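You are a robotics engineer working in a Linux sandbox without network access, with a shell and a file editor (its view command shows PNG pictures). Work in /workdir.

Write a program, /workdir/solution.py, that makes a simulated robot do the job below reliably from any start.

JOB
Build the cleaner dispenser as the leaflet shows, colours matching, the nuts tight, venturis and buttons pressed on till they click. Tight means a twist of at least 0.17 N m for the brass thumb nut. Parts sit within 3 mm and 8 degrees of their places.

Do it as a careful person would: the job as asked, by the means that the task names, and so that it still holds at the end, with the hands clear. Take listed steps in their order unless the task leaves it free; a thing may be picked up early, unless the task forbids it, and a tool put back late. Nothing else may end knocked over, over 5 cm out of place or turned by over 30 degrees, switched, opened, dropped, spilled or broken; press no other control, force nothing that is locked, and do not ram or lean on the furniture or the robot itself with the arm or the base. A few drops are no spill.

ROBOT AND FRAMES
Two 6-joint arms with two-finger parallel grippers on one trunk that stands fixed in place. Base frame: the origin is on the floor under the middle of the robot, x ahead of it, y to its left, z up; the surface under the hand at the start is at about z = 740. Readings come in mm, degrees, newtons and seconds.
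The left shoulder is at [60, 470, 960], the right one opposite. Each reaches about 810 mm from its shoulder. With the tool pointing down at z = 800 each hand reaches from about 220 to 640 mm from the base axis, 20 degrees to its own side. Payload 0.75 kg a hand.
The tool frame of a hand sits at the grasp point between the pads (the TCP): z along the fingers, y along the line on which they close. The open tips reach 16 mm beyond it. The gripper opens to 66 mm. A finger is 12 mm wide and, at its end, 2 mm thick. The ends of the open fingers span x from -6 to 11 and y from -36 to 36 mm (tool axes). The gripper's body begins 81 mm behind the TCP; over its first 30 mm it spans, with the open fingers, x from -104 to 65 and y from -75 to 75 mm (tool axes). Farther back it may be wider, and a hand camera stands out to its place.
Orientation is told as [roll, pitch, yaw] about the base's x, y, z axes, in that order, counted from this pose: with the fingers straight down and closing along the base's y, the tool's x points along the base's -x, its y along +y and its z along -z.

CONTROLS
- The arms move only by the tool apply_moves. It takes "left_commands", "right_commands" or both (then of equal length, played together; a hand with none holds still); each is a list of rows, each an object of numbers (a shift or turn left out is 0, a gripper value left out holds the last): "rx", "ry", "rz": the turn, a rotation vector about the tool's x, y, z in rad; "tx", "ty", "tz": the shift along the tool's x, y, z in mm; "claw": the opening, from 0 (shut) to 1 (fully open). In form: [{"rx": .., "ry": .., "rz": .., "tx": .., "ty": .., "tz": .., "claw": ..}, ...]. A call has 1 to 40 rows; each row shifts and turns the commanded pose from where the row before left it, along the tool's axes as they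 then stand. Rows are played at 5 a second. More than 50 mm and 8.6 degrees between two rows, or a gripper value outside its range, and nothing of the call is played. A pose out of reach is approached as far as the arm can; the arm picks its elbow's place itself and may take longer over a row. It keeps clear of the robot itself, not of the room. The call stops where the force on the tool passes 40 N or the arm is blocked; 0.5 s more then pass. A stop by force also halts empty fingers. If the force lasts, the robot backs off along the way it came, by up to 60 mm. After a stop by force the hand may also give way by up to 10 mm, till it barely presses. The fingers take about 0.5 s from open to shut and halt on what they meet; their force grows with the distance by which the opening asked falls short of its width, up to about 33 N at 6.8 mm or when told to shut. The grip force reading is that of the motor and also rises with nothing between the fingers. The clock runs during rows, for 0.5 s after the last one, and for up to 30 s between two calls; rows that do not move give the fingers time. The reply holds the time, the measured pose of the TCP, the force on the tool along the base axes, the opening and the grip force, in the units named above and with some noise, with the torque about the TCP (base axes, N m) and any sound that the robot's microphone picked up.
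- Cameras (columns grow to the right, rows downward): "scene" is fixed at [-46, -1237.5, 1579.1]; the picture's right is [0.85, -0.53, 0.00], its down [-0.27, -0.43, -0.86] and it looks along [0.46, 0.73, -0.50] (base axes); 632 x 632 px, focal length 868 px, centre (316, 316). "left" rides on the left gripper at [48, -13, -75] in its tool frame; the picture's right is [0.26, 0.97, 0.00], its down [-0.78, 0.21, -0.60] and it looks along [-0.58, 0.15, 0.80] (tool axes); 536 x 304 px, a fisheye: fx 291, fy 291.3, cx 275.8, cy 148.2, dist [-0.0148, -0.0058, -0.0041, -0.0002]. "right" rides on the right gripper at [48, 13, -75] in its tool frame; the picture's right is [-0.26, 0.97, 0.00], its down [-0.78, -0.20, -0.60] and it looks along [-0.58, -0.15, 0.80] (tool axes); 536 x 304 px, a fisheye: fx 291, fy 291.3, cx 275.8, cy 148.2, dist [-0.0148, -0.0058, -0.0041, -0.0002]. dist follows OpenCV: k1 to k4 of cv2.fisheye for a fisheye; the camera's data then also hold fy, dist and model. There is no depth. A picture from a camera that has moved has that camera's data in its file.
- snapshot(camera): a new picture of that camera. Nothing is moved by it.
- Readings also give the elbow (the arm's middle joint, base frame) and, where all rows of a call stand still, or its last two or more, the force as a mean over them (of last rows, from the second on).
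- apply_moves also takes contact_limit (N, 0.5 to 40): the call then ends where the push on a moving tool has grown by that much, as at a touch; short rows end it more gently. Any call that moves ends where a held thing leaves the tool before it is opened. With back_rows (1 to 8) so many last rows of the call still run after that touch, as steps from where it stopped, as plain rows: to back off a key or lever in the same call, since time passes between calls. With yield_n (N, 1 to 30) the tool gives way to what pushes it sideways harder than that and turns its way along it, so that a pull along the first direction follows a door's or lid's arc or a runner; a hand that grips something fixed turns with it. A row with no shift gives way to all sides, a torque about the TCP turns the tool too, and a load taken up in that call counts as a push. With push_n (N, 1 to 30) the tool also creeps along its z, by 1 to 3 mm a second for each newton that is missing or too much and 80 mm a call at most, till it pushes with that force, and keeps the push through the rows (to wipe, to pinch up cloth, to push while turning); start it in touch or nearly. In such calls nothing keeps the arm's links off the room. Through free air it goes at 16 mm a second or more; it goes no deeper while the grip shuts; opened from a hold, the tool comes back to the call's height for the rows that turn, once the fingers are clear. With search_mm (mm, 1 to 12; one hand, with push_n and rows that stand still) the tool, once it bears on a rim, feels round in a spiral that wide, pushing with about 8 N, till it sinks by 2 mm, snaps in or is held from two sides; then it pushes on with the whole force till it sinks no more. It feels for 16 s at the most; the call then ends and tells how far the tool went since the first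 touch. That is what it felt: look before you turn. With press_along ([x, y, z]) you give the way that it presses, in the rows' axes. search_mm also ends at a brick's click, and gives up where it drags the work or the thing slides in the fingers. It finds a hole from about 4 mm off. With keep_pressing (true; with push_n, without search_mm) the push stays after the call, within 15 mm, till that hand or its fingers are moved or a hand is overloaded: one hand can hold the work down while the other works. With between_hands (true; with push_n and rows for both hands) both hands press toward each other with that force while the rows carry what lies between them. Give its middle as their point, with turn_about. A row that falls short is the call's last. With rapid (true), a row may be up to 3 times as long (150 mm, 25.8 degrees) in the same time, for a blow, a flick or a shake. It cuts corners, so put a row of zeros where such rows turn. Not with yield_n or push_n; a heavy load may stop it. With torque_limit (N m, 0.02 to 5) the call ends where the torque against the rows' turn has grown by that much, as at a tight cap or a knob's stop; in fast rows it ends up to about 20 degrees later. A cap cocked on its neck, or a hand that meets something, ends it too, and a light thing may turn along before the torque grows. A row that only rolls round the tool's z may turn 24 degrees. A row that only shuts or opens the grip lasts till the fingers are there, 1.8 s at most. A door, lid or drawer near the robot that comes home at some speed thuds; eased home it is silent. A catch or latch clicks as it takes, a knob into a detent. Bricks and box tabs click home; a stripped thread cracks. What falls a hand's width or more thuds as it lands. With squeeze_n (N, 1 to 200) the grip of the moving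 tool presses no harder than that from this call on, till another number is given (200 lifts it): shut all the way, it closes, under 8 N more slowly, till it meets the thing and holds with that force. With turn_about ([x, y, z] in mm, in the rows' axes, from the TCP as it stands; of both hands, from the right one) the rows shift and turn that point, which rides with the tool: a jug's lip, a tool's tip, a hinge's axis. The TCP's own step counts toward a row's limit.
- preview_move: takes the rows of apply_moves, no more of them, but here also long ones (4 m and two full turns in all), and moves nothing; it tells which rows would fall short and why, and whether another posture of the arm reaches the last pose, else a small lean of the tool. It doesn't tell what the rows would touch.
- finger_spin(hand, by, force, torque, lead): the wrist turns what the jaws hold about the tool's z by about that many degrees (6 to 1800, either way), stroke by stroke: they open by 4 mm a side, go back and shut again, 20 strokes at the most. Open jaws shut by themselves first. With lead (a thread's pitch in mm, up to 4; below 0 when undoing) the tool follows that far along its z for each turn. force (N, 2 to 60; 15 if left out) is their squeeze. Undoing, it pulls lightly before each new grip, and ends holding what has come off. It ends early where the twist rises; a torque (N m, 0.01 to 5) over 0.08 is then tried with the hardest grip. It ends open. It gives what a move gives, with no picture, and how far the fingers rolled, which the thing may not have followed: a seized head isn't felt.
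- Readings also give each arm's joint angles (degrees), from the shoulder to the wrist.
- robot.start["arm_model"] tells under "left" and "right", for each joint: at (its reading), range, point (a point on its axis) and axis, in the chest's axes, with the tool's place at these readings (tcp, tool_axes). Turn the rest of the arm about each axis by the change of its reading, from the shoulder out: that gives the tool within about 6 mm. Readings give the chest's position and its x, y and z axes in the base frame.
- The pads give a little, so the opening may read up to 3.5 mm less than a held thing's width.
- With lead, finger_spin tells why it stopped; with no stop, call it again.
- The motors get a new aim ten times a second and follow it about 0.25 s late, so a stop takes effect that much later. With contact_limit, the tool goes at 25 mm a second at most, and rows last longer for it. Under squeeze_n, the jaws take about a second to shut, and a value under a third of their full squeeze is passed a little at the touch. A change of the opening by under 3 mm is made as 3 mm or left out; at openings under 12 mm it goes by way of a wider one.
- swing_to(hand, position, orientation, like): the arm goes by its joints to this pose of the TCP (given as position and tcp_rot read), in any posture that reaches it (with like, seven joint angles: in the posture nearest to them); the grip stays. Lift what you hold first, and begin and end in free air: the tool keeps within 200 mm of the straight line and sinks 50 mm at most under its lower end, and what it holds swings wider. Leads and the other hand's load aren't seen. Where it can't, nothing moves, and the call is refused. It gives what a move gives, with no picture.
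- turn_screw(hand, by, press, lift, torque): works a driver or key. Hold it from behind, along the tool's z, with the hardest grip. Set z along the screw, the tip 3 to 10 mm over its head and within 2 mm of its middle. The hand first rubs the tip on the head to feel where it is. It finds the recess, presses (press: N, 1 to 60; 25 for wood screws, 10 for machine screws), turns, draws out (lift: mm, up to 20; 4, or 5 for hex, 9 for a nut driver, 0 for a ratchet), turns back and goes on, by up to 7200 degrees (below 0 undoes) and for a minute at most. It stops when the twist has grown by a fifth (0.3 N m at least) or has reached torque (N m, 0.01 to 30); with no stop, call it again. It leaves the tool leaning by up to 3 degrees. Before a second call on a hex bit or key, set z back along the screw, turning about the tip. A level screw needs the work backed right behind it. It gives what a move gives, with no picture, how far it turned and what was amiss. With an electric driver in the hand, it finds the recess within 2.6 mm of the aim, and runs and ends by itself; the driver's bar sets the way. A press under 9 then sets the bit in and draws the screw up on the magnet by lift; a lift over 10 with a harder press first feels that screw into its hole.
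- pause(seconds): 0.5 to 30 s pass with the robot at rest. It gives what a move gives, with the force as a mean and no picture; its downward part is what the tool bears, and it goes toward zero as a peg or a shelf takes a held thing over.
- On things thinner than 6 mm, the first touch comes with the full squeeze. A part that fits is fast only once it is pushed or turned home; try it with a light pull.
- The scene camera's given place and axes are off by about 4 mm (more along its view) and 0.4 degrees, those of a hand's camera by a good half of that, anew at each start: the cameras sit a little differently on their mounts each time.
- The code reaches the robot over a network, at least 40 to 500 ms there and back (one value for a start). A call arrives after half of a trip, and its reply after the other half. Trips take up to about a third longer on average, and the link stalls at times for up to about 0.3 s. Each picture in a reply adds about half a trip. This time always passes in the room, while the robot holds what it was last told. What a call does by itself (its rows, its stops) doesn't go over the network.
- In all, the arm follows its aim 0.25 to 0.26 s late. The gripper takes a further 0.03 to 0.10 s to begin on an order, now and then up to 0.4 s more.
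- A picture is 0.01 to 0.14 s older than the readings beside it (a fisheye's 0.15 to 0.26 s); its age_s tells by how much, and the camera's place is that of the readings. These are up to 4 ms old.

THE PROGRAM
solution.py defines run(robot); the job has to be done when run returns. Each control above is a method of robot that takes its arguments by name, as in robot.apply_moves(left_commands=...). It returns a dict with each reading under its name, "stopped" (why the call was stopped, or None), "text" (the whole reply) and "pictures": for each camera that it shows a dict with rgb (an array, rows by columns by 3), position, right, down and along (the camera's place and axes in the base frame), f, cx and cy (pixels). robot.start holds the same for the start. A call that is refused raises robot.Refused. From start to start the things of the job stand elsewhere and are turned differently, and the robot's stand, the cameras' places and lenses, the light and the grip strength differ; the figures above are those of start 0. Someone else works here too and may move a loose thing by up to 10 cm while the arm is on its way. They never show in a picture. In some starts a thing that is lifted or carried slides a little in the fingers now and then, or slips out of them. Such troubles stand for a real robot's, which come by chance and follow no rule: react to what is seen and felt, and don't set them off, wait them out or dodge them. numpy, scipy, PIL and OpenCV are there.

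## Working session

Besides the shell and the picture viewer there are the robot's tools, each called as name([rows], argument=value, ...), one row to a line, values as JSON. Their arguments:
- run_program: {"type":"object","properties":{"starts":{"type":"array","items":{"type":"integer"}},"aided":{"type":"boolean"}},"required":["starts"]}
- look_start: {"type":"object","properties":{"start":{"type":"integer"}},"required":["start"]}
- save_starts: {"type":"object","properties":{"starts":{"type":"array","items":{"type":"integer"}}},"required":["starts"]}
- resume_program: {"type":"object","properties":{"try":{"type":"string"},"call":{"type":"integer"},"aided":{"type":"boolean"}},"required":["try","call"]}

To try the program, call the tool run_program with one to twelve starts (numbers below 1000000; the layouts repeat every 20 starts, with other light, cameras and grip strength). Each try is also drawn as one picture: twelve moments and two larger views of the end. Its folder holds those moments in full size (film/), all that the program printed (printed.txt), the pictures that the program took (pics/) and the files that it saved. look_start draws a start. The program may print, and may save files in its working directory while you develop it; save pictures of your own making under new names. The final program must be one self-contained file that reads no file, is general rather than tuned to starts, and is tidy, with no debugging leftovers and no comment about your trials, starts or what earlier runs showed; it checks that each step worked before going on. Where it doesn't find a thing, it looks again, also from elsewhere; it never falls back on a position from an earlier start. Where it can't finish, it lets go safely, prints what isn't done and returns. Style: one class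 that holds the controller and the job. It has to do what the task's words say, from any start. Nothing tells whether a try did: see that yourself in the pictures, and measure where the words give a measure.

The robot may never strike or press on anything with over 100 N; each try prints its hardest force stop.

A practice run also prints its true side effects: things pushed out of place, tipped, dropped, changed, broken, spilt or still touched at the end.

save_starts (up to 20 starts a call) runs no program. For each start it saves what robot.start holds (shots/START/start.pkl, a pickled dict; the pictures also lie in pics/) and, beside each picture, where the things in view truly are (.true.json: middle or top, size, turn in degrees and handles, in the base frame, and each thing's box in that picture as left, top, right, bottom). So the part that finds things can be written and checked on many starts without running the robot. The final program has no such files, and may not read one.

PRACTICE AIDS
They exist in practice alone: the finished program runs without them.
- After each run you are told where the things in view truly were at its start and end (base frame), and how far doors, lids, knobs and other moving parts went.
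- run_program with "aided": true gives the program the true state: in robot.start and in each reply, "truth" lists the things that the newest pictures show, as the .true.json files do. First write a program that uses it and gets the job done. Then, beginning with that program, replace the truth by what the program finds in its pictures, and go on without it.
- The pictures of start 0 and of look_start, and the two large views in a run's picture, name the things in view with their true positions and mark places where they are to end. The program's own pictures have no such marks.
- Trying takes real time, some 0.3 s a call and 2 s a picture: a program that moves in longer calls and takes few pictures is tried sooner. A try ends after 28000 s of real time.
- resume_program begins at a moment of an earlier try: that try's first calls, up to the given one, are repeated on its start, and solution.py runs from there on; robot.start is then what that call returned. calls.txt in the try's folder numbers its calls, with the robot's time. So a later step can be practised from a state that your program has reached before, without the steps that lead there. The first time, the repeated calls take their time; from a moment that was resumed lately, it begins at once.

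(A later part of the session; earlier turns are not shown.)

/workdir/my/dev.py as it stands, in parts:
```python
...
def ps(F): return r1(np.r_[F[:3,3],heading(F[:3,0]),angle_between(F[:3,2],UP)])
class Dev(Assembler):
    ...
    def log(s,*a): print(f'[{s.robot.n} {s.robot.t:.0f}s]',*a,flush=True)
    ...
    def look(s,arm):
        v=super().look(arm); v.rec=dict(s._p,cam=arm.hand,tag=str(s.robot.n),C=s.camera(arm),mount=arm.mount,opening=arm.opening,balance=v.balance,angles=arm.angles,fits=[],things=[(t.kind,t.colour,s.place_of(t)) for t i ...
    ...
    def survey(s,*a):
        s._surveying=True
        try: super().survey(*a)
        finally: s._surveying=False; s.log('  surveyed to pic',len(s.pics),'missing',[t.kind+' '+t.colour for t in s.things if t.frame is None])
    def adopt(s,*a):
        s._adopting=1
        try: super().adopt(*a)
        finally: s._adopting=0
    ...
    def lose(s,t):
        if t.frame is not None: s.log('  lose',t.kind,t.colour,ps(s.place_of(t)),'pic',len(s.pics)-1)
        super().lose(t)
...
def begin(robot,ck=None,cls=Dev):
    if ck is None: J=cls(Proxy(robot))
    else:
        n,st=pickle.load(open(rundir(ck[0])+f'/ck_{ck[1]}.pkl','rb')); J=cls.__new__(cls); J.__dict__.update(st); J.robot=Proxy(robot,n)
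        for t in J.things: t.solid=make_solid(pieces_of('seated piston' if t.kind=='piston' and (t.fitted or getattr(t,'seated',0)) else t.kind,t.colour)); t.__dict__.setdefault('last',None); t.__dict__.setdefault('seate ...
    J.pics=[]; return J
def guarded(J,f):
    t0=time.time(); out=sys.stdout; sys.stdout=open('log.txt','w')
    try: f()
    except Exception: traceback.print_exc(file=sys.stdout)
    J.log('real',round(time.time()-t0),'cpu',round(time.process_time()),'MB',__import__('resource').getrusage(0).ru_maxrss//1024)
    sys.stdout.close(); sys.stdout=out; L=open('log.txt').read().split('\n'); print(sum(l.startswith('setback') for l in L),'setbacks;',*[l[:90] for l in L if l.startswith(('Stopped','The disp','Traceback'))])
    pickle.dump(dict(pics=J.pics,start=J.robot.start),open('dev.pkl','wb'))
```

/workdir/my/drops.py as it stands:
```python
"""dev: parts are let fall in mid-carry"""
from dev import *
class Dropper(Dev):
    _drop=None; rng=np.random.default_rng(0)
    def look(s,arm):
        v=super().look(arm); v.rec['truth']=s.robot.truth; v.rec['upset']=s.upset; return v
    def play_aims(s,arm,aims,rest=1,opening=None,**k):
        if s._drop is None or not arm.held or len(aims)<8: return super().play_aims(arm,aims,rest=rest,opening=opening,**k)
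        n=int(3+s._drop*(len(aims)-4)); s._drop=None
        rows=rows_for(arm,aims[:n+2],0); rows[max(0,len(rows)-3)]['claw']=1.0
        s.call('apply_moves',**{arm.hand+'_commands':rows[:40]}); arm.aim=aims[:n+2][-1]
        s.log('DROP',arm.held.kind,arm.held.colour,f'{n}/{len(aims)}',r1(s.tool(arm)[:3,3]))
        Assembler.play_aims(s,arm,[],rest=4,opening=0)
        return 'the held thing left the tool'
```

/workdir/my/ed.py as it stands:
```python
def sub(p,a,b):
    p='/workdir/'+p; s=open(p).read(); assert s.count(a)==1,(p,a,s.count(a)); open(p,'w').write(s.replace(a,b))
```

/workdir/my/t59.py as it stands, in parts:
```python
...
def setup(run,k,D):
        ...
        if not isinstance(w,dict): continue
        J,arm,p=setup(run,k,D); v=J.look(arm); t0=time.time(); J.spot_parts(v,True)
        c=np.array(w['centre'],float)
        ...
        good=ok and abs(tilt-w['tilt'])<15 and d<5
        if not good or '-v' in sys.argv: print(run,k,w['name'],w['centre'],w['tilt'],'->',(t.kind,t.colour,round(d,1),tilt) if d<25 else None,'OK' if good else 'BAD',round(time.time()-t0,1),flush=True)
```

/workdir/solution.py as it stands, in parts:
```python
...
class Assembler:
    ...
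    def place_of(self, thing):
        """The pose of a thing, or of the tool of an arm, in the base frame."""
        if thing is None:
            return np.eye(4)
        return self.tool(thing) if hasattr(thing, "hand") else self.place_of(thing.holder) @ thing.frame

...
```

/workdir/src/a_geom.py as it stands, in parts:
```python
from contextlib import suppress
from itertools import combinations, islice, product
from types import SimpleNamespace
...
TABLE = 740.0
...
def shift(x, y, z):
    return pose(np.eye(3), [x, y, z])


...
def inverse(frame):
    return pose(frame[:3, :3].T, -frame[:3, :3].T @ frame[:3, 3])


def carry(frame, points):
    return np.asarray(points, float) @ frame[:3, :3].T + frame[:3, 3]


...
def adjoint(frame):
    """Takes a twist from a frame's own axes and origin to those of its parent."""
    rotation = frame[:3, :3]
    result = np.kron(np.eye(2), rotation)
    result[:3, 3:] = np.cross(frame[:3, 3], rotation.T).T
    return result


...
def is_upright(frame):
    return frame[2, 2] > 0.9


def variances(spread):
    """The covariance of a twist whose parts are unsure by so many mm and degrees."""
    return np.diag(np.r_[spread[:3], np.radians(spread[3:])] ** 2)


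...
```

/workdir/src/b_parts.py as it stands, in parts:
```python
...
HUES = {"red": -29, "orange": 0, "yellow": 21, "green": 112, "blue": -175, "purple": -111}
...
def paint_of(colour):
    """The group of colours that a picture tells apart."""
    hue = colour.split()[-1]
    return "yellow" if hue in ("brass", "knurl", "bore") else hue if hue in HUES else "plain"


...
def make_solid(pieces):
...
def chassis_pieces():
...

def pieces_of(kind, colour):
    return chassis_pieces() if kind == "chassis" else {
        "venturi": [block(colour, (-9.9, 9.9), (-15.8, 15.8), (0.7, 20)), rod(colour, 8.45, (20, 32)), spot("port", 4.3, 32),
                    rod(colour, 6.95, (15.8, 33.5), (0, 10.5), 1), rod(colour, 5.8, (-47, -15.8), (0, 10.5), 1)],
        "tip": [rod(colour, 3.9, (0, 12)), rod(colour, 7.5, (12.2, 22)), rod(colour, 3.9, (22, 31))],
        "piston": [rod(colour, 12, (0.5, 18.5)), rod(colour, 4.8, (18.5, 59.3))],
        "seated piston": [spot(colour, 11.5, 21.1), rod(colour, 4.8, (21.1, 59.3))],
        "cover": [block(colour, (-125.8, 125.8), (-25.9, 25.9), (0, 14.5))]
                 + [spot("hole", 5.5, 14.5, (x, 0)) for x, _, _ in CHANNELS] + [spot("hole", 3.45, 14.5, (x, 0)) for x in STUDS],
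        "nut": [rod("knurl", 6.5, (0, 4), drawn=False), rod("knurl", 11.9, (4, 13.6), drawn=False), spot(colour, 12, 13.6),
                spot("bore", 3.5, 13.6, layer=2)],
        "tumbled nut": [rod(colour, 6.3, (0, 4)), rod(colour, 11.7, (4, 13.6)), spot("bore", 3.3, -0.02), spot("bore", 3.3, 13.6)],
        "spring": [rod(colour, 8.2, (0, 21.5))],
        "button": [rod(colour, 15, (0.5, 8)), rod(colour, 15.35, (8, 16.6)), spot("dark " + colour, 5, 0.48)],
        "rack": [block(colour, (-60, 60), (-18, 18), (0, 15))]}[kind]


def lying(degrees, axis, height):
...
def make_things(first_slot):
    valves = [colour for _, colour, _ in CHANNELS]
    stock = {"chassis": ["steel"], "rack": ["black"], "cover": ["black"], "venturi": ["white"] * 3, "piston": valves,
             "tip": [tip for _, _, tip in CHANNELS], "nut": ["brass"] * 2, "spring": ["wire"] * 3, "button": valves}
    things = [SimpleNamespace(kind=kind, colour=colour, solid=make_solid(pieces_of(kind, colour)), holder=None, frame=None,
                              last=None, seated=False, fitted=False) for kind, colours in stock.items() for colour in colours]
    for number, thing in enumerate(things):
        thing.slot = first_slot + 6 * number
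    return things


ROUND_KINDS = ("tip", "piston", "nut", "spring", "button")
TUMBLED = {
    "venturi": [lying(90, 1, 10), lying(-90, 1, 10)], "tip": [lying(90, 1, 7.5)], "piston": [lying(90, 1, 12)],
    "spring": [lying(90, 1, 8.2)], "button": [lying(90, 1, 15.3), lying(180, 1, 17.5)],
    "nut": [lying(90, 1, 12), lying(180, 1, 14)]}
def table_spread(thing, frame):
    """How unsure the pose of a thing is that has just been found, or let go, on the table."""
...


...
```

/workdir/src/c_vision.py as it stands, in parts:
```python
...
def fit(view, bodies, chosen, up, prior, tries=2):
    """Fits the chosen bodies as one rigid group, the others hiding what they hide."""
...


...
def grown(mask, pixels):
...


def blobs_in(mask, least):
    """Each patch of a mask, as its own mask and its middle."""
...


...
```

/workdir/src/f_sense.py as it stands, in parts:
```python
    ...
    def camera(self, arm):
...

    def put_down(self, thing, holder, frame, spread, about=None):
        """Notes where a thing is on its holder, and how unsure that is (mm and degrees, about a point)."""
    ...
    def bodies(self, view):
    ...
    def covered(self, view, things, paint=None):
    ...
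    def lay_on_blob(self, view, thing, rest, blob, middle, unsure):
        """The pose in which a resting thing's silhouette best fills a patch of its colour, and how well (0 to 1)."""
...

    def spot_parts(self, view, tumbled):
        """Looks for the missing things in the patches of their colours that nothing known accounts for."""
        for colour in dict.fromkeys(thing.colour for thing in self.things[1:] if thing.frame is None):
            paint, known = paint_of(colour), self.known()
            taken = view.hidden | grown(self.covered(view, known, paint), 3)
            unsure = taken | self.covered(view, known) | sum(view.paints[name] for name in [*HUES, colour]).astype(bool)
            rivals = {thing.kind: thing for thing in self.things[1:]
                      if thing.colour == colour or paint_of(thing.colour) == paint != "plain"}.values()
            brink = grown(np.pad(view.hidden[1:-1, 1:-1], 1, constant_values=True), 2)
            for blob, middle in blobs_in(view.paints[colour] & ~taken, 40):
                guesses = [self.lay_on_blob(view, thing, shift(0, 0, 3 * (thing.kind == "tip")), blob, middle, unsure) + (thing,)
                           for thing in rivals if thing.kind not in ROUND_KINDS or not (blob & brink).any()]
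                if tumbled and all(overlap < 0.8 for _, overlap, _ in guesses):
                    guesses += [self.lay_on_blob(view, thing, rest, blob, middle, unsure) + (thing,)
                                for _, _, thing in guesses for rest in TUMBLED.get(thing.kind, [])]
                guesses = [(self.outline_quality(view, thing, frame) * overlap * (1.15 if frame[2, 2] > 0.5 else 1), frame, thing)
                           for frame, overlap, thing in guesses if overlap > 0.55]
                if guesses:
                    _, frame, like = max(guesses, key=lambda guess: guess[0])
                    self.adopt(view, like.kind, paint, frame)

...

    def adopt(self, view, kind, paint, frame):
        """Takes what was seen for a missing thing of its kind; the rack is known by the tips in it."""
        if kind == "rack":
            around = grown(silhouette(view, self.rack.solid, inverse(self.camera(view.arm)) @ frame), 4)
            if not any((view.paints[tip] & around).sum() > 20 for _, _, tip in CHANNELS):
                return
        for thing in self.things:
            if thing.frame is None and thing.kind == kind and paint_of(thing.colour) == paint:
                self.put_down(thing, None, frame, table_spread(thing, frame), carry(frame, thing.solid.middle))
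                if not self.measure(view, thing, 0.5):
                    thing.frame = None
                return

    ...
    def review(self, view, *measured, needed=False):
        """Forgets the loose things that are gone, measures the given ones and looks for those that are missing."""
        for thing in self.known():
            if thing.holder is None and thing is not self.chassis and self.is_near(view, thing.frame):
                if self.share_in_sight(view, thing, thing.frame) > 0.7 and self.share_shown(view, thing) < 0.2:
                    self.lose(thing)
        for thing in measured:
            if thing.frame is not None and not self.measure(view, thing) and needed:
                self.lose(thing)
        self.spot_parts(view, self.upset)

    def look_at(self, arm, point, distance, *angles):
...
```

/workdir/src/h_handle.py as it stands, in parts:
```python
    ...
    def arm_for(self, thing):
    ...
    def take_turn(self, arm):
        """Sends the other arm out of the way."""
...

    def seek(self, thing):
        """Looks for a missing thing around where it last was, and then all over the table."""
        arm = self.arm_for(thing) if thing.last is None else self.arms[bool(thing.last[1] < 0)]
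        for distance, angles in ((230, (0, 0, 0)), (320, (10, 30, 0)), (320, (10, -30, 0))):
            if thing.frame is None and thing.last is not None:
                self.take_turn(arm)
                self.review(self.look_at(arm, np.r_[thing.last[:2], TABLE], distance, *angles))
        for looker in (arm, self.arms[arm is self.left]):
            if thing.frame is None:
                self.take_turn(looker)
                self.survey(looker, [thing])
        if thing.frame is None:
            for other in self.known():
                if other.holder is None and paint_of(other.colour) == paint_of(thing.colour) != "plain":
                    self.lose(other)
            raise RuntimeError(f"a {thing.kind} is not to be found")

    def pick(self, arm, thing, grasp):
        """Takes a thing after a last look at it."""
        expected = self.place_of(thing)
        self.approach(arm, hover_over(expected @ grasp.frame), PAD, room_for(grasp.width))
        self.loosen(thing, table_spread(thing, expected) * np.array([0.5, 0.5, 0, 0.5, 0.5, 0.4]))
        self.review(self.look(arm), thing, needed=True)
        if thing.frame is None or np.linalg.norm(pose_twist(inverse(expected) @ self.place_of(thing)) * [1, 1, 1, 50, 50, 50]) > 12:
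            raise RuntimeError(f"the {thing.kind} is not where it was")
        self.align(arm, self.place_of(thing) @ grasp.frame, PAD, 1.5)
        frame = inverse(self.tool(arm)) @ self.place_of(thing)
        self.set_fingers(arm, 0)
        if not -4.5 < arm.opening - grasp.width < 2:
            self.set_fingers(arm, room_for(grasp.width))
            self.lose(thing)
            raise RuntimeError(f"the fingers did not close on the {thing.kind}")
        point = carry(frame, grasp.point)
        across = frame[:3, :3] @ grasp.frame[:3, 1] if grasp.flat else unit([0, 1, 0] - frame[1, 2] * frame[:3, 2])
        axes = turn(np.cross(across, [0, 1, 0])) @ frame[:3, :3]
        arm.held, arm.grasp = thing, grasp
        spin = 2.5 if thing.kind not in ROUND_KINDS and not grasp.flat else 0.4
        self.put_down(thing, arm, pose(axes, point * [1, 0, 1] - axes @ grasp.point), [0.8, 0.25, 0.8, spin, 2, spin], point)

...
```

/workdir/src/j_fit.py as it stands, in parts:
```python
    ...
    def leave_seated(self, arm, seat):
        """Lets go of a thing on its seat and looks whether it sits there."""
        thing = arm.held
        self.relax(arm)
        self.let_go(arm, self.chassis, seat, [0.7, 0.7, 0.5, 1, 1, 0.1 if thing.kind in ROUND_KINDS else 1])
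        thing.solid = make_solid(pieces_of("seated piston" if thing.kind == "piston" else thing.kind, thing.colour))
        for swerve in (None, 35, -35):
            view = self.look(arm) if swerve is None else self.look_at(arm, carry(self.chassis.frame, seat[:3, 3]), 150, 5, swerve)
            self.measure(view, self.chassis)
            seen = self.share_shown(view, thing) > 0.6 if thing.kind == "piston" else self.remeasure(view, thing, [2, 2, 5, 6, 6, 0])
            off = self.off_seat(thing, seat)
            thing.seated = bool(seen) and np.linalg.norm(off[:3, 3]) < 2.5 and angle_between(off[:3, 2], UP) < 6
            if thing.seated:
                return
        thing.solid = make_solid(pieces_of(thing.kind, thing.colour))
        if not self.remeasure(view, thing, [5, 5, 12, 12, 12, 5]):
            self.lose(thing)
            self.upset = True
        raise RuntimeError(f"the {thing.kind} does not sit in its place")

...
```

```bash
cd /workdir; python3 - <<'E'
import sys; sys.path.insert(0,'my')
from ed import sub
sub('src/a_geom.py','from itertools import','from functools import lru_cache\nfrom itertools import')
sub('src/b_parts.py','''def pieces_of(kind, colour):
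    return chassis_pieces() if kind == "chassis" else {
''','''@lru_cache(maxsize=None)
def solid_of(kind, colour, state="loose"):
    """The model of a part; some look different when seated or tumbled."""
    pieces = {
        "chassis": chassis_pieces(),
''')
sub('src/b_parts.py','''(0, 15))]}[kind]
''','''(0, 15))]}
    return make_solid(pieces.get(f"{state} {kind}", pieces[kind]))
''')
sub('src/b_parts.py','solid=make_solid(pieces_of(kind, colour))','solid=solid_of(kind, colour)')
sub('src/j_fit.py','make_solid(pieces_of("seated piston" if thing.kind == "piston" else thing.kind, thing.colour))','solid_of(thing.kind, thing.colour, "seated")')
sub('src/j_fit.py','make_solid(pieces_of(thing.kind, thing.colour))','solid_of(thing.kind, thing.colour)')
sub('my/dev.py',"make_solid(pieces_of('seated piston' if t.kind=='piston' and (t.fitted or getattr(t,'seated',0)) else t.kind,t.colour))","solid_of(t.kind,t.colour,'seated' if t.fitted or getattr(t,'seated',0) else 'loose')")
s=open('src/f_sense.py').read()
a=s.index('    def spot_parts(self'); b=s.index('    def adopt(self')
s=s[:a]+'''    def spot_parts(self, view):
        """Looks for the missing things in the patches of their colours that nothing known accounts for."""
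        brink = grown(np.pad(view.hidden[1:-1, 1:-1], 1, constant_values=True), 2)
        for colour in dict.fromkeys(thing.colour for thing in self.things[1:] if thing.frame is None):
            paint, known = paint_of(colour), self.known()
            taken = view.hidden | grown(self.covered(view, known, paint), 3)
            unsure = taken | self.covered(view, known) | sum(view.paints[name] for name in [*HUES, colour]).astype(bool)
            rivals = {thing.kind: solid_of(thing.kind, thing.colour, "tumbled" if self.upset else "loose") for thing in self.things[1:]
                      if thing.colour == colour or paint_of(thing.colour) == paint != "plain"}
            for blob, middle in blobs_in(view.paints[colour] & ~taken, 40):
                guesses = []
                for kind, solid in rivals.items():
                    like, is_cut = SimpleNamespace(kind=kind, solid=solid), kind in ROUND_KINDS and (blob & brink).any()
                    for rest in [] if is_cut else [shift(0, 0, 3 * (kind == "tip"))] + self.upset * TUMBLED.get(kind, []):
                        frame, overlap = self.lay_on_blob(view, like, rest, blob, middle, unsure)
                        if overlap > 0.55:
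                            guesses.append((overlap * self.outline_score(view, like, frame), frame, kind))
                if guesses:
                    _, frame, kind = max(guesses, key=lambda guess: guess[0])
                    self.adopt(view, kind, paint, frame)

    def outline_score(self, view, thing, frame):
        """How well a thing in a pose fits the picture's edges, and how many of them it explains."""
        seen = inverse(self.camera(view.arm)) @ frame
        lever = adjoint(inverse(self.camera(view.arm)) @ shift(*carry(frame, thing.solid.middle)))
        prior = lever @ variances(table_spread(thing, frame)) @ lever.T
        result = fit(view, [(thing.solid, seen)] + self.bodies(view), [0], self.camera(view.arm)[2, :3], prior)
        return result.quality * result.support ** (0.75 * self.upset) if result else 0.0

'''+s[b:]
open('src/f_sense.py','w').write(s)
sub('src/f_sense.py','self.spot_parts(view, self.upset)','self.spot_parts(view)')
sub('src/f_sense.py','''                self.put_down(thing, None, frame, table_spread(thing, frame), carry(frame, thing.solid.middle))
                if not''','''                thing.solid = solid_of(kind, thing.colour, "loose" if is_upright(frame) else "tumbled")
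                self.put_down(thing, None, frame, table_spread(thing, frame), carry(frame, thing.solid.middle))
                if not''')
s=open('src/h_handle.py').read()
a=s.index('    def seek(self'); b=s.index('    def pick(self')
s=s[:a]+'''    def search(self, thing):
        """Looks for a missing thing around where it last was, and then all over the table."""
        arm = self.arm_for(thing) if thing.last is None else self.arms[bool(thing.last[1] < 0)]
        for distance, angles in ((200, (15, 0, 0)), (320, (10, 30, 0)), (320, (10, -30, 0))):
            if thing.frame is None and thing.last is not None:
                self.take_turn(arm)
                self.review(self.look_at(arm, np.r_[thing.last[:2], TABLE], distance, *angles))
        for looker in (arm, self.arms[arm is self.left]):
            if thing.frame is None:
                self.take_turn(looker)
                self.survey(looker, [thing])

    def seek(self, thing):
        """Finds a thing if it is missing. How one lies that may have tumbled is told from a second, close look."""
        if thing.frame is None:
            self.search(thing)
            if self.upset and thing.frame is not None:
                self.lose(thing)
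                self.search(thing)
        if thing.frame is None:
            for other in self.known():
                if other.holder is None and paint_of(other.colour) == paint_of(thing.colour) != "plain":
                    self.lose(other)
            raise RuntimeError(f"a {thing.kind} is not to be found")

'''+s[b:]
open('src/h_handle.py','w').write(s)
E
cd my; python3 - <<'E'
s=open('t59.py').read()
s=s.replace("J.spot_parts(v,True)","J.upset=True; J.spot_parts(v)").replace("and d<5","and d<15").replace("round(d,1)","round(float(d))")
s=s.replace("        J,arm,p=setup(run,k,D); v=J.look(arm); t0","        if w['centre'][2]>758.5 and w['centre'][2]!=770: continue\n        J,arm,p=setup(run,k,D); v=J.look(arm); t0")
open('t59.py','w').write(s)
E
(python3 t59.py 53.102 53.104 > o1.txt 2>&1 &) ; python3 t59.py 53.105 53.117 > o2.txt 2>&1; sleep 15; cat o1.txt o2.txt | head -30
```

```text
53.102 73 purple metering tip [582.0, 195.0, 748.0] 90 -> None BAD 0.4
53.102 95 return spring [539.0, -191.0, 751.0] 0 -> None BAD 0.9
53.102 96 return spring [539.0, -191.0, 751.0] 0 -> None BAD 0.3
53.102 97 return spring [539.0, -191.0, 751.0] 0 -> None BAD 0.1
53.102 101 blue push button [599.0, -231.0, 749.0] 0 -> None BAD 0.3
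53.102 102 blue push button [599.0, -231.0, 749.0] 0 -> None BAD 0.3
53.102 103 blue push button [599.0, -231.0, 749.0] 0 -> None BAD 0.3
53.105 102 return spring [392.0, -113.0, 748.0] 90 -> None BAD 0.6
53.117 94 brass thumb nut [476.0, -66.0, 753.0] 90 -> None BAD 0.6
53.117 104 return spring [390.0, -166.0, 748.0] 90 -> None BAD 0.3
```

```bash
cd /workdir; cat >> my/drops.py <<'E'
class Clumsy(Dropper):
    chance=.3; _done=()
    def offer(s,arm,seat):
        key=(arm.held.kind,round(seat[0,3]/10))
        if key not in s._done:
            s._done+=(key,)
            if s.rng.random()<s.chance and key[0]!='cover': s._drop=s.rng.uniform(0,.6)
        return super().offer(arm,seat)
    def adopt(s,view,kind,paint,frame):
        b=s.known(); super().adopt(view,kind,paint,frame)
        for t in s.known():
            if s.upset and not any(t is o for o in b):
                c=carry(t.frame,t.solid.middle); w=min(s.robot.truth or [dict(centre=[0,0,0],name='-')],key=lambda w:np.linalg.norm(c-w['centre']))
                s.log('FOUND',t.kind,t.colour,ps(t.frame),'pic',len(s.pics)-1,'truth',(w['name'],w['centre'],w.get('tilt')) if np.linalg.norm(c-w['centre'])<20 else None)
    def make_handy(s,t,goal): s.log('make_handy',t.kind,ps(s.place_of(t))); super().make_handy(t,goal)
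E
cat > my/clumsy.py <<'E'
import sys; sys.path.insert(0,'/workdir/my')
from drops import *
def run(robot):
    J=begin(robot,cls=Clumsy); J.verbose=2; J.rng=np.random.default_rng(int(robot.start['left_position'][0]*10+robot.start['right_position'][2]*1000))
    guarded(J,J.build)
E
cp my/clumsy.py solution.py; cat my/lg.sh
```

```text
#!/bin/bash
# lg.sh RUN.START FROM TO  : log lines between call numbers, without sightings of bystanders
r=$(printf "%03d" ${1%.*}); d=/workdir/runs/${r}_start${1#*.}; f=$d/log.txt; [ -f $f ] || f=$d/printed.txt
awk -v a=$2 -v b=$3 '/^\[[0-9]+ /{n=substr($1,2)+0} n>=a&&n<=b' $f | grep -Ev "${4:-XXXX}" | sed 's/; the commanded pose.*//; s/| stopped.*| /| /' | cut -c1-${5:-160}
```

run_program(starts=[100,101,106,109,110,113], aided=true)

```text
start 100: the program ran to its end; ended at 688 s after 438 calls; force stops 0; side effects: none; picture: runs/055_start100/film.png
truly, at the start (base frame, mm): dispenser chassis middle [560.0, -93.0, 771.0], turned -79.0 degrees; red piston middle [632.0, 95.0, 770.0], turned 80.0 degrees; yellow metering tip middle [676.0, 148.0, 758.0], turned 89.0 degrees; return spring middle [371.0, -312.0, 751.0], turned 88.0 degrees; blue piston middle [520.0, 114.0, 770.0], turned 84.0 degrees; purple metering tip middle [678.0, 228.0, 758.0], turned 89.0 degrees; return spring middle [527.0, -299.0, 751.0], turned 90.0 degrees; green piston middle [581.0, 111.0, 770.0], turned 85.0 degrees; orange metering tip middle [677.0, 188.0, 758.0], turned 89.0 degrees; return spring middle [370.0, -356.0, 751.0], turned 64.0 degrees; valve cover middle [679.0, -482.0, 747.0], turned -86.0 degrees; venturi middle [391.0, 62.0, 756.0], turned -94.0 degrees; red push button middle [415.0, -413.0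, 749.0], turned 101.0 degrees; venturi middle [438.0, 118.0, 756.0], turned -96.0 degrees; blue push button middle [481.0, -300.0, 749.0], turned 74.0 degrees; venturi middle [475.0, 206.0, 756.0], turned -55.0 degrees
truly, at the end (base frame, mm): dispenser chassis middle [295.0, -8.0, 771.0], turned -93.0 degrees; red piston middle [632.0, 95.0, 770.0], turned 80.0 degrees; yellow metering tip middle [287.0, 53.0, 785.0], turned 8.0 degrees; blue piston middle [544.0, 174.0, 770.0], turned 88.0 degrees; purple metering tip middle [586.0, 140.0, 748.0], turned 148.0 degrees; return spring middle [527.0, -299.0, 751.0], turned 90.0 degrees; green piston middle [497.0, 115.0, 770.0], turned 70.0 degrees; orange metering tip middle [678.0, 188.0, 758.0], turned 89.0 degrees; return spring middle [370.0, -356.0, 751.0], turned 64.0 degrees; valve cover middle [679.0, -482.0, 747.0], turned -86.0 degrees; venturi middle [274.0, -83.0, 764.0], turned -93.0 degrees; red push button middle [415.0, -413.0, 749.0], turned 101.0 degrees; venturi middle [280.0, 53.0, 764.0], turned -93.0 degrees; blue push button middle [481.0, -300.0, 749.0], turned 74.0 degrees; venturi middle [277.0, -15.0, 764.0], turned -93.0 degrees; green push button middle [530.0, -425.0, 749.0], turned 106.0 degrees
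9 setbacks; Stopped: no way to move the tip. Not done: purple tip, orange tip, red piston, blue piston

start 101: the program ran to its end; ended at 1515 s after 651 calls; force stops 0; side effects: mix tip purple is still touched; picture: runs/055_start101/film.png
truly, at the start (base frame, mm): dispenser chassis middle [553.0, 7.0, 771.0], turned -82.0 degrees; red piston middle [579.0, 262.0, 770.0], turned 108.0 degrees; yellow metering tip middle [675.0, 242.0, 758.0], turned 82.0 degrees; return spring middle [362.0, -127.0, 751.0], turned 126.0 degrees; blue piston middle [625.0, 341.0, 770.0], turned 87.0 degrees; purple metering tip middle [686.0, 321.0, 758.0], turned 82.0 degrees; return spring middle [407.0, -221.0, 751.0], turned 72.0 degrees; green piston middle [531.0, 212.0, 770.0], turned 94.0 degrees; orange metering tip middle [681.0, 282.0, 758.0], turned 82.0 degrees; return spring middle [514.0, -250.0, 751.0], turned 118.0 degrees; valve cover middle [669.0, -335.0, 747.0], turned -90.0 degrees; venturi middle [368.0, 140.0, 756.0], turned -84.0 degrees; red push button middle [545.0, -371.0, 749.0], turned 91.0 degrees; venturi middle [428.0, 199.0, 756.0], turned -94.0 degrees; blue push button middle [410.0, -171.0, 749.0], turned 115.0 degrees; venturi middle [402.0, 318.0, 756.0], turned -126.0 degrees
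truly, at the end (base frame, mm): dispenser chassis middle [273.0, 21.0, 771.0], turned -93.0 degrees; red piston middle [579.0, 262.0, 770.0], turned 108.0 degrees; yellow metering tip middle [266.0, 81.0, 785.0], turned 18.0 degrees; return spring middle [343.0, -212.0, 751.0], turned 126.0 degrees; blue piston middle [625.0, 341.0, 770.0], turned 87.0 degrees; purple metering tip middle [262.0, 14.0, 866.0], turned 46.0 degrees; return spring middle [407.0, -221.0, 751.0], turned 72.0 degrees; green piston middle [531.0, 212.0, 770.0], turned 94.0 degrees; orange metering tip middle [680.0, 285.0, 758.0], turned 83.0 degrees; return spring middle [514.0, -250.0, 751.0], turned 118.0 degrees; valve cover middle [669.0, -335.0, 747.0], turned -90.0 degrees; venturi middle [251.0, -54.0, 764.0], turned -93.0 degrees; red push button middle [545.0, -371.0, 749.0], turned 91.0 degrees; venturi middle [255.0, 14.0, 764.0], turned -94.0 degrees; blue push button middle [433.0, -285.0, 749.0], turned 101.0 degrees; venturi middle [259.0, 81.0, 764.0], turned -93.0 degrees
16 setbacks; Stopped: the tip does not go down. Not done: purple tip, orange tip, red piston, blue pist

start 106: the program ran to its end; ended at 589 s after 341 calls; force stops 0; side effects: none; picture: runs/055_start106/film.png
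truly, at the start (base frame, mm): dispenser chassis middle [544.0, -44.0, 771.0], turned -85.0 degrees; red piston middle [520.0, 175.0, 770.0], turned 81.0 degrees; yellow metering tip middle [670.0, 199.0, 758.0], turned 85.0 degrees; return spring middle [479.0, -269.0, 751.0], turned 83.0 degrees; blue piston middle [615.0, 355.0, 770.0], turned 112.0 degrees; purple metering tip middle [676.0, 279.0, 758.0], turned 85.0 degrees; return spring middle [430.0, -248.0, 751.0], turned 82.0 degrees; green piston middle [657.0, 138.0, 770.0], turned 88.0 degrees; orange metering tip middle [673.0, 239.0, 758.0], turned 85.0 degrees; return spring middle [379.0, -248.0, 751.0], turned 120.0 degrees; valve cover middle [667.0, -353.0, 747.0], turned -85.0 degrees; venturi middle [405.0, 175.0, 756.0], turned -58.0 degrees; red push button middle [527.0, -363.0, 749.0], turned 93.0 degrees; venturi middle [461.0, 239.0, 756.0], turned -92.0 degrees; blue push button middle [565.0, -251.0, 749.0], turned 96.0 degrees; venturi middle [449.0, 338.0, 756.0], turned -69.0 degrees
truly, at the end (base frame, mm): dispenser chassis middle [277.0, -4.0, 771.0], turned -91.0 degrees; red piston middle [520.0, 175.0, 770.0], turned 81.0 degrees; yellow metering tip middle [267.0, 56.0, 785.0], turned 24.0 degrees; return spring middle [479.0, -269.0, 751.0], turned 83.0 degrees; blue piston middle [615.0, 355.0, 770.0], turned 112.0 degrees; purple metering tip middle [266.0, -12.0, 785.0], turned 40.0 degrees; green piston middle [657.0, 138.0, 770.0], turned 88.0 degrees; orange metering tip middle [551.0, 112.0, 748.0], turned 155.0 degrees; valve cover middle [667.0, -353.0, 747.0], turned -85.0 degrees; venturi middle [259.0, -79.0, 764.0], turned -90.0 degrees; red push button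 middle [527.0, -363.0, 749.0], turned 93.0 degrees; venturi middle [261.0, 57.0, 764.0], turned -91.0 degrees; blue push button middle [565.0, -251.0, 749.0], turned 96.0 degrees; venturi middle [260.0, -11.0, 764.0], turned -91.0 degrees; green push button middle [564.0, -313.0, 749.0], turned 95.0 degrees; brass thumb nut middle [669.0, -191.0, 747.0], turned 90.0 degrees
9 setbacks; Stopped: no way to move the tip. Not done: orange tip, red piston, blue piston, green pist

start 109: the program ran to its end; ended at 3048 s after 1960 calls; force stops 0; side effects: none; picture: runs/055_start109/film.png
truly, at the start (base frame, mm): dispenser chassis middle [568.0, -96.0, 771.0], turned -73.0 degrees; red piston middle [564.0, 173.0, 770.0], turned 95.0 degrees; yellow metering tip middle [646.0, 154.0, 758.0], turned 85.0 degrees; return spring middle [327.0, -268.0, 751.0], turned 123.0 degrees; blue piston middle [515.0, 143.0, 770.0], turned 70.0 degrees; purple metering tip middle [653.0, 234.0, 758.0], turned 85.0 degrees; return spring middle [412.0, -360.0, 751.0], turned 55.0 degrees; green piston middle [570.0, 106.0, 770.0], turned 94.0 degrees; orange metering tip middle [650.0, 194.0, 758.0], turned 85.0 degrees; return spring middle [458.0, -481.0, 751.0], turned 102.0 degrees; valve cover middle [703.0, -457.0, 747.0], turned -92.0 degrees; venturi middle [382.0, 6.0, 756.0], turned -112.0 degrees; red push button middle [595.0, -448.0, 749.0], turned 85.0 degrees; venturi middle [378.0, 72.0, 756.0], turned -88.0 degrees; blue push button middle [501.0, -293.0, 749.0], turned 69.0 degrees; venturi middle [480.0, 201.0, 756.0], turned -110.0 degrees
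truly, at the end (base frame, mm): dispenser chassis middle [289.0, 20.0, 771.0], turned -96.0 degrees; red piston middle [340.0, 75.0, 790.0], turned 74.0 degrees; yellow metering tip middle [285.0, 81.0, 785.0], turned 50.0 degrees; return spring middle [327.0, -268.0, 751.0], turned 123.0 degrees; blue piston middle [333.0, 9.0, 790.0], turned 38.0 degrees; purple metering tip middle [278.0, 13.0, 785.0], turned 21.0 degrees; return spring middle [412.0, -360.0, 751.0], turned 55.0 degrees; green piston middle [326.0, -59.0, 790.0], turned -112.0 degrees; orange metering tip middle [271.0, -54.0, 785.0], turned 102.0 degrees; return spring middle [458.0, -481.0, 751.0], turned 102.0 degrees; valve cover middle [332.0, 9.0, 778.0], turned -96.0 degrees; venturi middle [271.0, 14.0, 764.0], turned -96.0 degrees; red push button middle [544.0, -452.0, 749.0], turned 85.0 degrees; venturi middle [264.0, -53.0, 764.0], turned -95.0 degrees; blue push button middle [501.0, -293.0, 749.0], turned 69.0 degrees; venturi middle [278.0, 82.0, 764.0], turned -96.0 degrees
22 setbacks; Stopped: no way to take the nut. Not done: brass nut, brass nut, wire spring, wire spring,

start 110: the program ran to its end; ended at 1530 s after 845 calls; force stops 0; side effects: none; picture: runs/055_start110/film.png
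truly, at the start (base frame, mm): dispenser chassis middle [534.0, -23.0, 771.0], turned -89.0 degrees; red piston middle [723.0, 218.0, 770.0], turned 78.0 degrees; yellow metering tip middle [639.0, 202.0, 758.0], turned 78.0 degrees; return spring middle [405.0, -120.0, 751.0], turned 89.0 degrees; blue piston middle [537.0, 357.0, 770.0], turned 104.0 degrees; purple metering tip middle [656.0, 280.0, 758.0], turned 78.0 degrees; return spring middle [350.0, -172.0, 751.0], turned 72.0 degrees; green piston middle [656.0, 113.0, 770.0], turned 82.0 degrees; orange metering tip middle [648.0, 241.0, 758.0], turned 78.0 degrees; return spring middle [499.0, -417.0, 751.0], turned 107.0 degrees; valve cover middle [661.0, -317.0, 747.0], turned -91.0 degrees; venturi middle [506.0, 192.0, 756.0], turned -47.0 degrees; red push button middle [599.0, -401.0, 749.0], turned 93.0 degrees; venturi middle [403.0, 205.0, 756.0], turned -75.0 degrees; blue push button middle [511.0, -243.0, 749.0], turned 101.0 degrees; venturi middle [438.0, 291.0, 756.0], turned -63.0 degrees
truly, at the end (base frame, mm): dispenser chassis middle [285.0, -4.0, 771.0], turned -92.0 degrees; red piston middle [723.0, 218.0, 770.0], turned 78.0 degrees; yellow metering tip middle [639.0, 202.0, 758.0], turned 78.0 degrees; return spring middle [402.0, -228.0, 751.0], turned 73.0 degrees; blue piston middle [537.0, 357.0, 770.0], turned 104.0 degrees; purple metering tip middle [656.0, 280.0, 758.0], turned 78.0 degrees; return spring middle [342.0, -214.0, 751.0], turned 72.0 degrees; green piston middle [656.0, 113.0, 770.0], turned 82.0 degrees; orange metering tip middle [648.0, 241.0, 758.0], turned 78.0 degrees; return spring middle [499.0, -417.0, 751.0], turned 107.0 degrees; valve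 cover middle [661.0, -317.0, 747.0], turned -91.0 degrees; venturi middle [267.0, -11.0, 764.0], turned -92.0 degrees; red push button middle [599.0, -401.0, 749.0], turned 93.0 degrees; venturi middle [337.0, 15.0, 776.0], turned 178.0 degrees; blue push button middle [511.0, -243.0, 749.0], turned 101.0 degrees; venturi middle [269.0, 57.0, 764.0], turned -92.0 degrees
9 setbacks; Stopped: a venturi is not to be found. Not done: white venturi, yellow tip, purple tip, or

start 113: the program ran to its end; ended at 1668 s after 933 calls; force stops 0; side effects: none; picture: runs/055_start113/film.png
truly, at the start (base frame, mm): dispenser chassis middle [546.0, -13.0, 771.0], turned -104.0 degrees; red piston middle [526.0, 224.0, 770.0], turned 106.0 degrees; yellow metering tip middle [706.0, 252.0, 758.0], turned 115.0 degrees; return spring middle [478.0, -221.0, 751.0], turned 61.0 degrees; blue piston middle [514.0, 290.0, 770.0], turned 125.0 degrees; purple metering tip middle [672.0, 324.0, 758.0], turned 115.0 degrees; return spring middle [594.0, -205.0, 751.0], turned 59.0 degrees; green piston middle [577.0, 183.0, 770.0], turned 70.0 degrees; orange metering tip middle [689.0, 288.0, 758.0], turned 115.0 degrees; return spring middle [333.0, -281.0, 751.0], turned 78.0 degrees; valve cover middle [667.0, -330.0, 747.0], turned -93.0 degrees; venturi middle [361.0, 86.0, 756.0], turned -86.0 degrees; red push button middle [527.0, -409.0, 749.0], turned 87.0 degrees; venturi middle [398.0, 233.0, 756.0], turned -91.0 degrees; blue push button middle [539.0, -227.0, 749.0], turned 98.0 degrees; venturi middle [406.0, 331.0, 756.0], turned -53.0 degrees
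truly, at the end (base frame, mm): dispenser chassis middle [292.0, -4.0, 771.0], turned -91.0 degrees; red piston middle [526.0, 224.0, 770.0], turned 106.0 degrees; yellow metering tip middle [283.0, 56.0, 785.0], turned 69.0 degrees; return spring middle [478.0, -221.0, 751.0], turned 61.0 degrees; blue piston middle [514.0, 290.0, 770.0], turned 125.0 degrees; purple metering tip middle [281.0, -12.0, 785.0], turned 64.0 degrees; return spring middle [594.0, -205.0, 751.0], turned 59.0 degrees; green piston middle [589.0, 254.0, 770.0], turned 85.0 degrees; return spring middle [333.0, -281.0, 751.0], turned 78.0 degrees; valve cover middle [667.0, -330.0, 747.0], turned -93.0 degrees; venturi middle [275.0, -12.0, 764.0], turned -91.0 degrees; red push button middle [527.0, -409.0, 749.0], turned 87.0 degrees; venturi middle [273.0, -80.0, 764.0], turned -91.0 degrees; blue push button middle [539.0, -227.0, 749.0], turned 98.0 degrees; venturi middle [276.0, 56.0, 764.0], turned -91.0 degrees; green push button middle [529.0, -311.0, 749.0], turned 64.0 degrees
10 setbacks; Stopped: a tip is not to be found. Not done: orange tip, red piston, blue piston, green pi
```

```bash
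cd /workdir; cat > my/dl.sh <<'E'
#!/bin/bash
# dl.sh RUN.START [n]: the drop story
r=$(printf "%03d" ${1%.*}); f=/workdir/runs/${r}_start${1#*.}/log.txt
awk '/DROP/{on=1} on&&/DROP|FOUND|make_handy|setback|pick |set_down|Traceback|Error|  left |rake/{print} /CK /{if(on)print; on=0}' $f | sed 's/np.float64//g; s/\.0\([],]\)/\1/g; s/ [0-9]*s\]/]/; s/metering //; s/push //' | uniq | cut -c1-${3:-150} | head -${2:-40}
E
chmod +x my/dl.sh; for s in 100 106; do echo == $s; my/dl.sh 55.$s 22; done; echo == 101; my/dl.sh 55.101 30
```

```text
== 100
[208] DROP venturi white 5/18 [329.8, 141.1, 848.5]
setback: the held thing left the tool
[213] FOUND venturi white [351.4, 170.8, 750.2, 133.7, 92.8] pic 42 truth ('venturi', [336, 180, 750], 90)
[215] FOUND venturi white [351.4, 170.4, 750.2, 122.9, 92.4] pic 43 truth ('venturi', [336, 180, 750], 90)
[215] pick left venturi white [480.3, 212.3, 740, -54.4, 0] tilt 0 w 20 cost 3.4
[247]   left venturi white [-0, 0.1, -0.1, 0.1, 0.1, -0.5]
[247] CK install_venturi_white_0.0 pic 47
[376] DROP tip purple 9/25 [533.9, 139.4, 859.3]
setback: the held thing left the tool
[380] FOUND tip purple [597.3, 156.6, 746.4, -116.1, 89.1] pic 65 truth ('purple tip', [586, 140, 748], 90)
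[382] FOUND tip purple [595.8, 156.9, 747.3, 57.6, 92.1] pic 66 truth ('purple tip', [586, 140, 748], 90)
[382] make_handy tip [595.8, 156.9, 747.3, 57.6, 92.1]
[382] pick left piston green [582.3, 114.1, 740, -0, 0] tilt 12 w 9.6 cost 2.2
[390] set_down [500, 120, 739.5, -90, 0]
[398] make_handy tip [595.7, 156.9, 747.2, 57.5, 92]
setback: no way to move the tip
[402] FOUND tip purple [594.2, 157.5, 746.9, 64.2, 93.7] pic 70 truth ('purple tip', [586, 140, 748], 90)
[404] FOUND tip purple [595.5, 156.9, 747.5, 61.3, 92.7] pic 71 truth ('purple tip', [586, 140, 748], 90)
[404] make_handy tip [595.5, 156.9, 747.5, 61.3, 92.7]
setback: no way to move the tip
[408] FOUND tip purple [596.5, 156.5, 746.3, -124.2, 85.7] pic 72 truth ('purple tip', [586, 140, 748], 90)
[410] FOUND tip purple [595.2, 156.9, 747.6, 63.9, 94.6] pic 73 truth ('purple tip', [586, 140, 748], 90)
== 106
[194] DROP venturi white 3/21 [357, 210, 845.1]
setback: the held thing left the tool
[199] FOUND venturi white [355.4, 208.4, 740, -82.7, 0] pic 37 truth ('venturi', [338, 209, 756], 0)
[201] FOUND venturi white [355.9, 208.2, 740, -82.6, 0] pic 38 truth ('venturi', [338, 209, 756], 0)
[201] pick left venturi white [355.9, 208.2, 740, -82.6, 0] tilt 4 w 20 cost 3.6
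[231]   left venturi white [-0, 0.2, -0.2, 0, 0.1, 0.4]
[231] CK install_venturi_white_68.0 pic 42
[294] DROP tip orange 10/24 [502.4, 92.5, 826.6]
setback: the held thing left the tool
[299] FOUND tip orange [573.6, 125.2, 745.3, -118.8, 87.4] pic 49 truth ('orange tip', [551, 112, 748], 90)
[301] FOUND tip orange [569.9, 126, 747, 60, 91.2] pic 50 truth ('orange tip', [551, 112, 748], 90)
[301] make_handy tip [569.9, 126, 747, 60, 91.2]
setback: no way to move the tip
[305] FOUND tip orange [571.1, 125.8, 746.5, -110.5, 89.1] pic 51 truth ('orange tip', [551, 112, 748], 90)
[307] FOUND tip orange [571.6, 125.4, 746.1, -119.1, 89.7] pic 52 truth ('orange tip', [551, 112, 748], 90)
[307] make_handy tip [571.6, 125.4, 746.1, -119.1, 89.7]
setback: no way to move the tip
[311] FOUND tip orange [571, 125.5, 746.6, 41.5, 90.2] pic 53 truth ('orange tip', [551, 112, 748], 90)
[313] FOUND tip orange [570.9, 125.7, 746.8, 43.8, 90.3] pic 54 truth ('orange tip', [551, 112, 748], 90)
[313] make_handy tip [570.9, 125.7, 746.8, 43.8, 90.3]
setback: no way to move the tip
[317] FOUND tip orange [571.1, 125.5, 746.5, 66.1, 91.2] pic 55 truth ('orange tip', [551, 112, 748], 90)
== 101
[323] DROP tip purple 15/27 [416.6, 93.9, 856.5]
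setback: the held thing left the tool
[327] FOUND tip purple [465.7, 82.5, 746.9, 78.8, 91.6] pic 55 truth ('purple tip', [455, 68, 748], 90)
[329] FOUND tip purple [465.8, 83.3, 746.8, -109.6, 88.9] pic 56 truth ('purple tip', [455, 68, 748], 90)
[329] make_handy tip [465.8, 83.3, 746.8, -109.6, 88.9]
[329] pick left tip purple [465.8, 83.3, 746.8, -109.6, 88.9] tilt 85 w 15 cost 10.0
[337] set_down [458.4, 79.7, 747.3, 40.4, 88.9]
[346] FOUND tip purple [462.7, 74.5, 746.3, 45.2, 88.9] pic 59 truth ('purple tip', [468, 85, 747], 90)
[348] FOUND tip purple [462.2, 74.8, 746.6, -154.9, 90.5] pic 60 truth ('purple tip', [468, 85, 747], 90)
[348] make_handy tip [462.2, 74.8, 746.6, -154.9, 90.5]
[348] pick left tip purple [462.2, 74.8, 746.6, -154.9, 90.5] tilt 87 w 15 cost 10.6
[356] set_down [443.4, 64.8, 747.7, -154.9, 90.5]
[365] FOUND tip purple [444, 62.7, 746.1, 85.6, 89.7] pic 63 truth ('purple tip', [450, 73, 747], 90)
[367] FOUND tip purple [443.5, 63.1, 747, -145.5, 91] pic 64 truth ('purple tip', [450, 73, 747], 90)
[367] pick left tip purple [443.5, 63.1, 747, -145.5, 91] tilt -55 w 15 cost 34.9
setback: the tip does not go down
setback: no place for the tip
[651] CK retire_right pic 75
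```

```bash
cd /workdir; for s in 109 113; do echo == $s; my/dl.sh 55.$s 75 130 | awk '{k=$2$3; if(k!=p||$2!="FOUND")print; p=k}' ; done
```

```text
== 109
[353] DROP tip orange 10/25 [490.4, 68.7, 856]
setback: the held thing left the tool
[359] FOUND tip orange [556, 111.9, 744.6, 123.1, 84] pic 59 truth ('orange tip', [546, 122, 748], 90)
[363] make_handy tip [555.7, 112.4, 742.3, 124.5, 79]
[363] pick left piston blue [512.8, 145.1, 740, 0, 0] tilt 0 w 9.6 cost 0.0
[371] set_down [485, 165, 739.5, -90, 0]
[379] make_handy tip [555.7, 112.4, 742.3, 124.5, 78.9]
[379] pick left piston green [568.2, 108, 740, -0, 0] tilt 12 w 9.6 cost 1.4
[387] set_down [485, 90, 739.5, -90, 0]
[395] make_handy tip [555.6, 112.4, 742.3, 124.5, 78.9]
setback: no way to move the tip
[399] FOUND tip orange [536.5, 138, 745.9, -58.4, 89.3] pic 68 truth ('orange tip', [546, 122, 748], 90)
[401] make_handy tip [536.7, 137.7, 746.4, -18.5, 89.9]
[401] pick left tip orange [536.7, 137.7, 746.4, -18.5, 89.9] tilt 94 w 15 cost 11.0
[412] set_down [522.5, 226.4, 747.5, 101.5, 89.9]
[421] FOUND tip orange [522.5, 226.7, 746.7, 108.5, 89.9] pic 72 truth ('orange tip', [532, 238, 747], 90)
[423] pick left tip orange [524.1, 226.2, 745.2, 60.3, 87.8] tilt 48 w 15 cost 23.9
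setback: the tip does not go down
[695]   left tip orange [-0.3, 0.1, -0.2, 0.3, -0.3, 0]
[695] CK install_tip_orange_68.0 pic 88
[759] DROP piston green 4/14 [444, 47.4, 841.5]
setback: the held thing left the tool
[766] FOUND piston green [498.7, 106.1, 754.7, -116.4, 99.4] pic 96 truth ('green piston', [517, 128, 750], 100)
[768] make_handy piston [508.6, 100.9, 744.4, 71.7, 80.8]
[768] pick left piston green [508.6, 100.9, 744.4, 71.7, 80.8] tilt -81 w 24 cost 9.7
setback: the piston is not where it was
[776] FOUND piston green [505.9, 102.1, 745.5, 70.4, 80.2] pic 99 truth ('green piston', [517, 128, 750], 100)
[778] make_handy piston [506.6, 101.6, 745.9, 72, 80.7]
[778] pick left piston green [506.6, 101.6, 745.9, 72, 80.7] tilt -85 w 24 cost 7.0
setback: the piston is not where it was
[786] FOUND piston green [506.2, 102.3, 745.5, 70.6, 80.1] pic 102 truth ('green piston', [517, 128, 750], 100)
[788] make_handy piston [506, 102, 746.1, 70.2, 82]
[788] pick left piston green [506, 102, 746.1, 70.2, 82] tilt -86 w 24 cost 7.0
setback: the piston is not where it was
[796] FOUND piston green [508.3, 101.3, 743.2, 71.9, 78] pic 105 truth ('green piston', [517, 128, 750], 100)
[798] make_handy piston [508.5, 101.5, 743.8, 73.6, 78.4]
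[798] pick left piston green [508.5, 101.5, 743.8, 73.6, 78.4] tilt -78 w 24 cost 9.7
setback: the piston is not where it was
[806] FOUND piston green [500.8, 105.2, 751.8, 68.6, 89.5] pic 108 truth ('green piston', [517, 128, 750], 100)
[808] make_handy piston [501.1, 105.3, 752.2, -132.1, 90.1]
[808] pick left piston green [501.1, 105.3, 752.2, -132.1, 90.1] tilt -94 w 24 cost 4.2
[819] set_down [458.2, 107.5, 752, -132.1, 90.1]
[828] FOUND piston green [465.1, 106.7, 751.5, -124.3, 92.8] pic 112 truth ('green piston', [476, 132, 750], 100)
[830] make_handy piston [465, 106.8, 751.6, -117, 92.9]
[830] pick left piston green [465, 106.8, 751.6, -117, 92.9] tilt -97 w 24 cost 4.4
[838] set_down [492, 125.2, 752.9, 33, 92.9]
[849] FOUND piston green [494.5, 122.5, 755, 36.7, 98] pic 117 truth ('green piston', [475, 101, 750], 100)
[853] make_handy piston [495, 122.1, 755.2, 36.7, 98.7]
[853] pick left piston green [495, 122.1, 755.2, 36.7, 98.7] tilt 95 w 24 cost 6.2
[861] set_down [510.4, 147.6, 754.7, 66.7, 98.7]
[872] FOUND piston green [514.3, 143.9, 754.4, 61.7, 94.5] pic 123 truth ('green piston', [505, 114, 750], 100)
[876] make_handy piston [515.6, 143.1, 752.2, 60.5, 90.4]
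[876] pick left piston green [515.6, 143.1, 752.2, 60.5, 90.4] tilt 58 w 24 cost 22.1
setback: out of reach
[894] make_handy piston [514.9, 144.6, 750.8, 29.2, 93.1]
[894] pick left piston green [514.9, 144.6, 750.8, 29.2, 93.1] tilt 69 w 24 cost 23.7
[905] set_down [511.8, 137.5, 742.2, -111.6, 13.1]
[914] FOUND piston green [513.3, 134.2, 740, 0, 0] pic 129 truth ('green piston', [516, 132, 770], 0)
[916] pick left piston green [513.5, 134, 740, 0, 0] tilt 4 w 9.6 cost 0.2
[944]   left piston green [0, 0, 0, 0, 0, 0]
[944] CK install_piston_green_68.0 pic 134
== 113
[151] DROP venturi white 10/18 [296.7, 77.4, 849.9]
setback: the held thing left the tool
[156] FOUND venturi white [339.3, 157.2, 740, -92.1, 0] pic 35 truth ('venturi', [333, 158, 756], 0)
[158] pick left venturi white [411.2, 333.9, 740, -53.7, 0] tilt 0 w 20 cost 2.8
[188]   left venturi white [-0.2, 0.1, -0.1, 0.1, 0.2, -0.4]
[188] CK install_venturi_white_-68.0 pic 40
[213] DROP venturi white 3/19 [375.1, 223.9, 844.7]
setback: the held thing left the tool
[218] FOUND venturi white [372.8, 223, 740, -89.4, 0] pic 44 truth ('venturi', [366, 224, 756], 0)
[220] pick left venturi white [372.9, 222.9, 740, -89.3, 0] tilt 0 w 20 cost 2.3
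[252]   left venturi white [-0, 0.2, -0.2, 0.1, 0, -0.2]
[252] CK install_venturi_white_0.0 pic 49
[362] DROP tip orange 5/25 [630.2, 223.2, 819.9]
setback: the held thing left the tool
setback: a tip is not to be found
[932] CK retire_left pic 335
```

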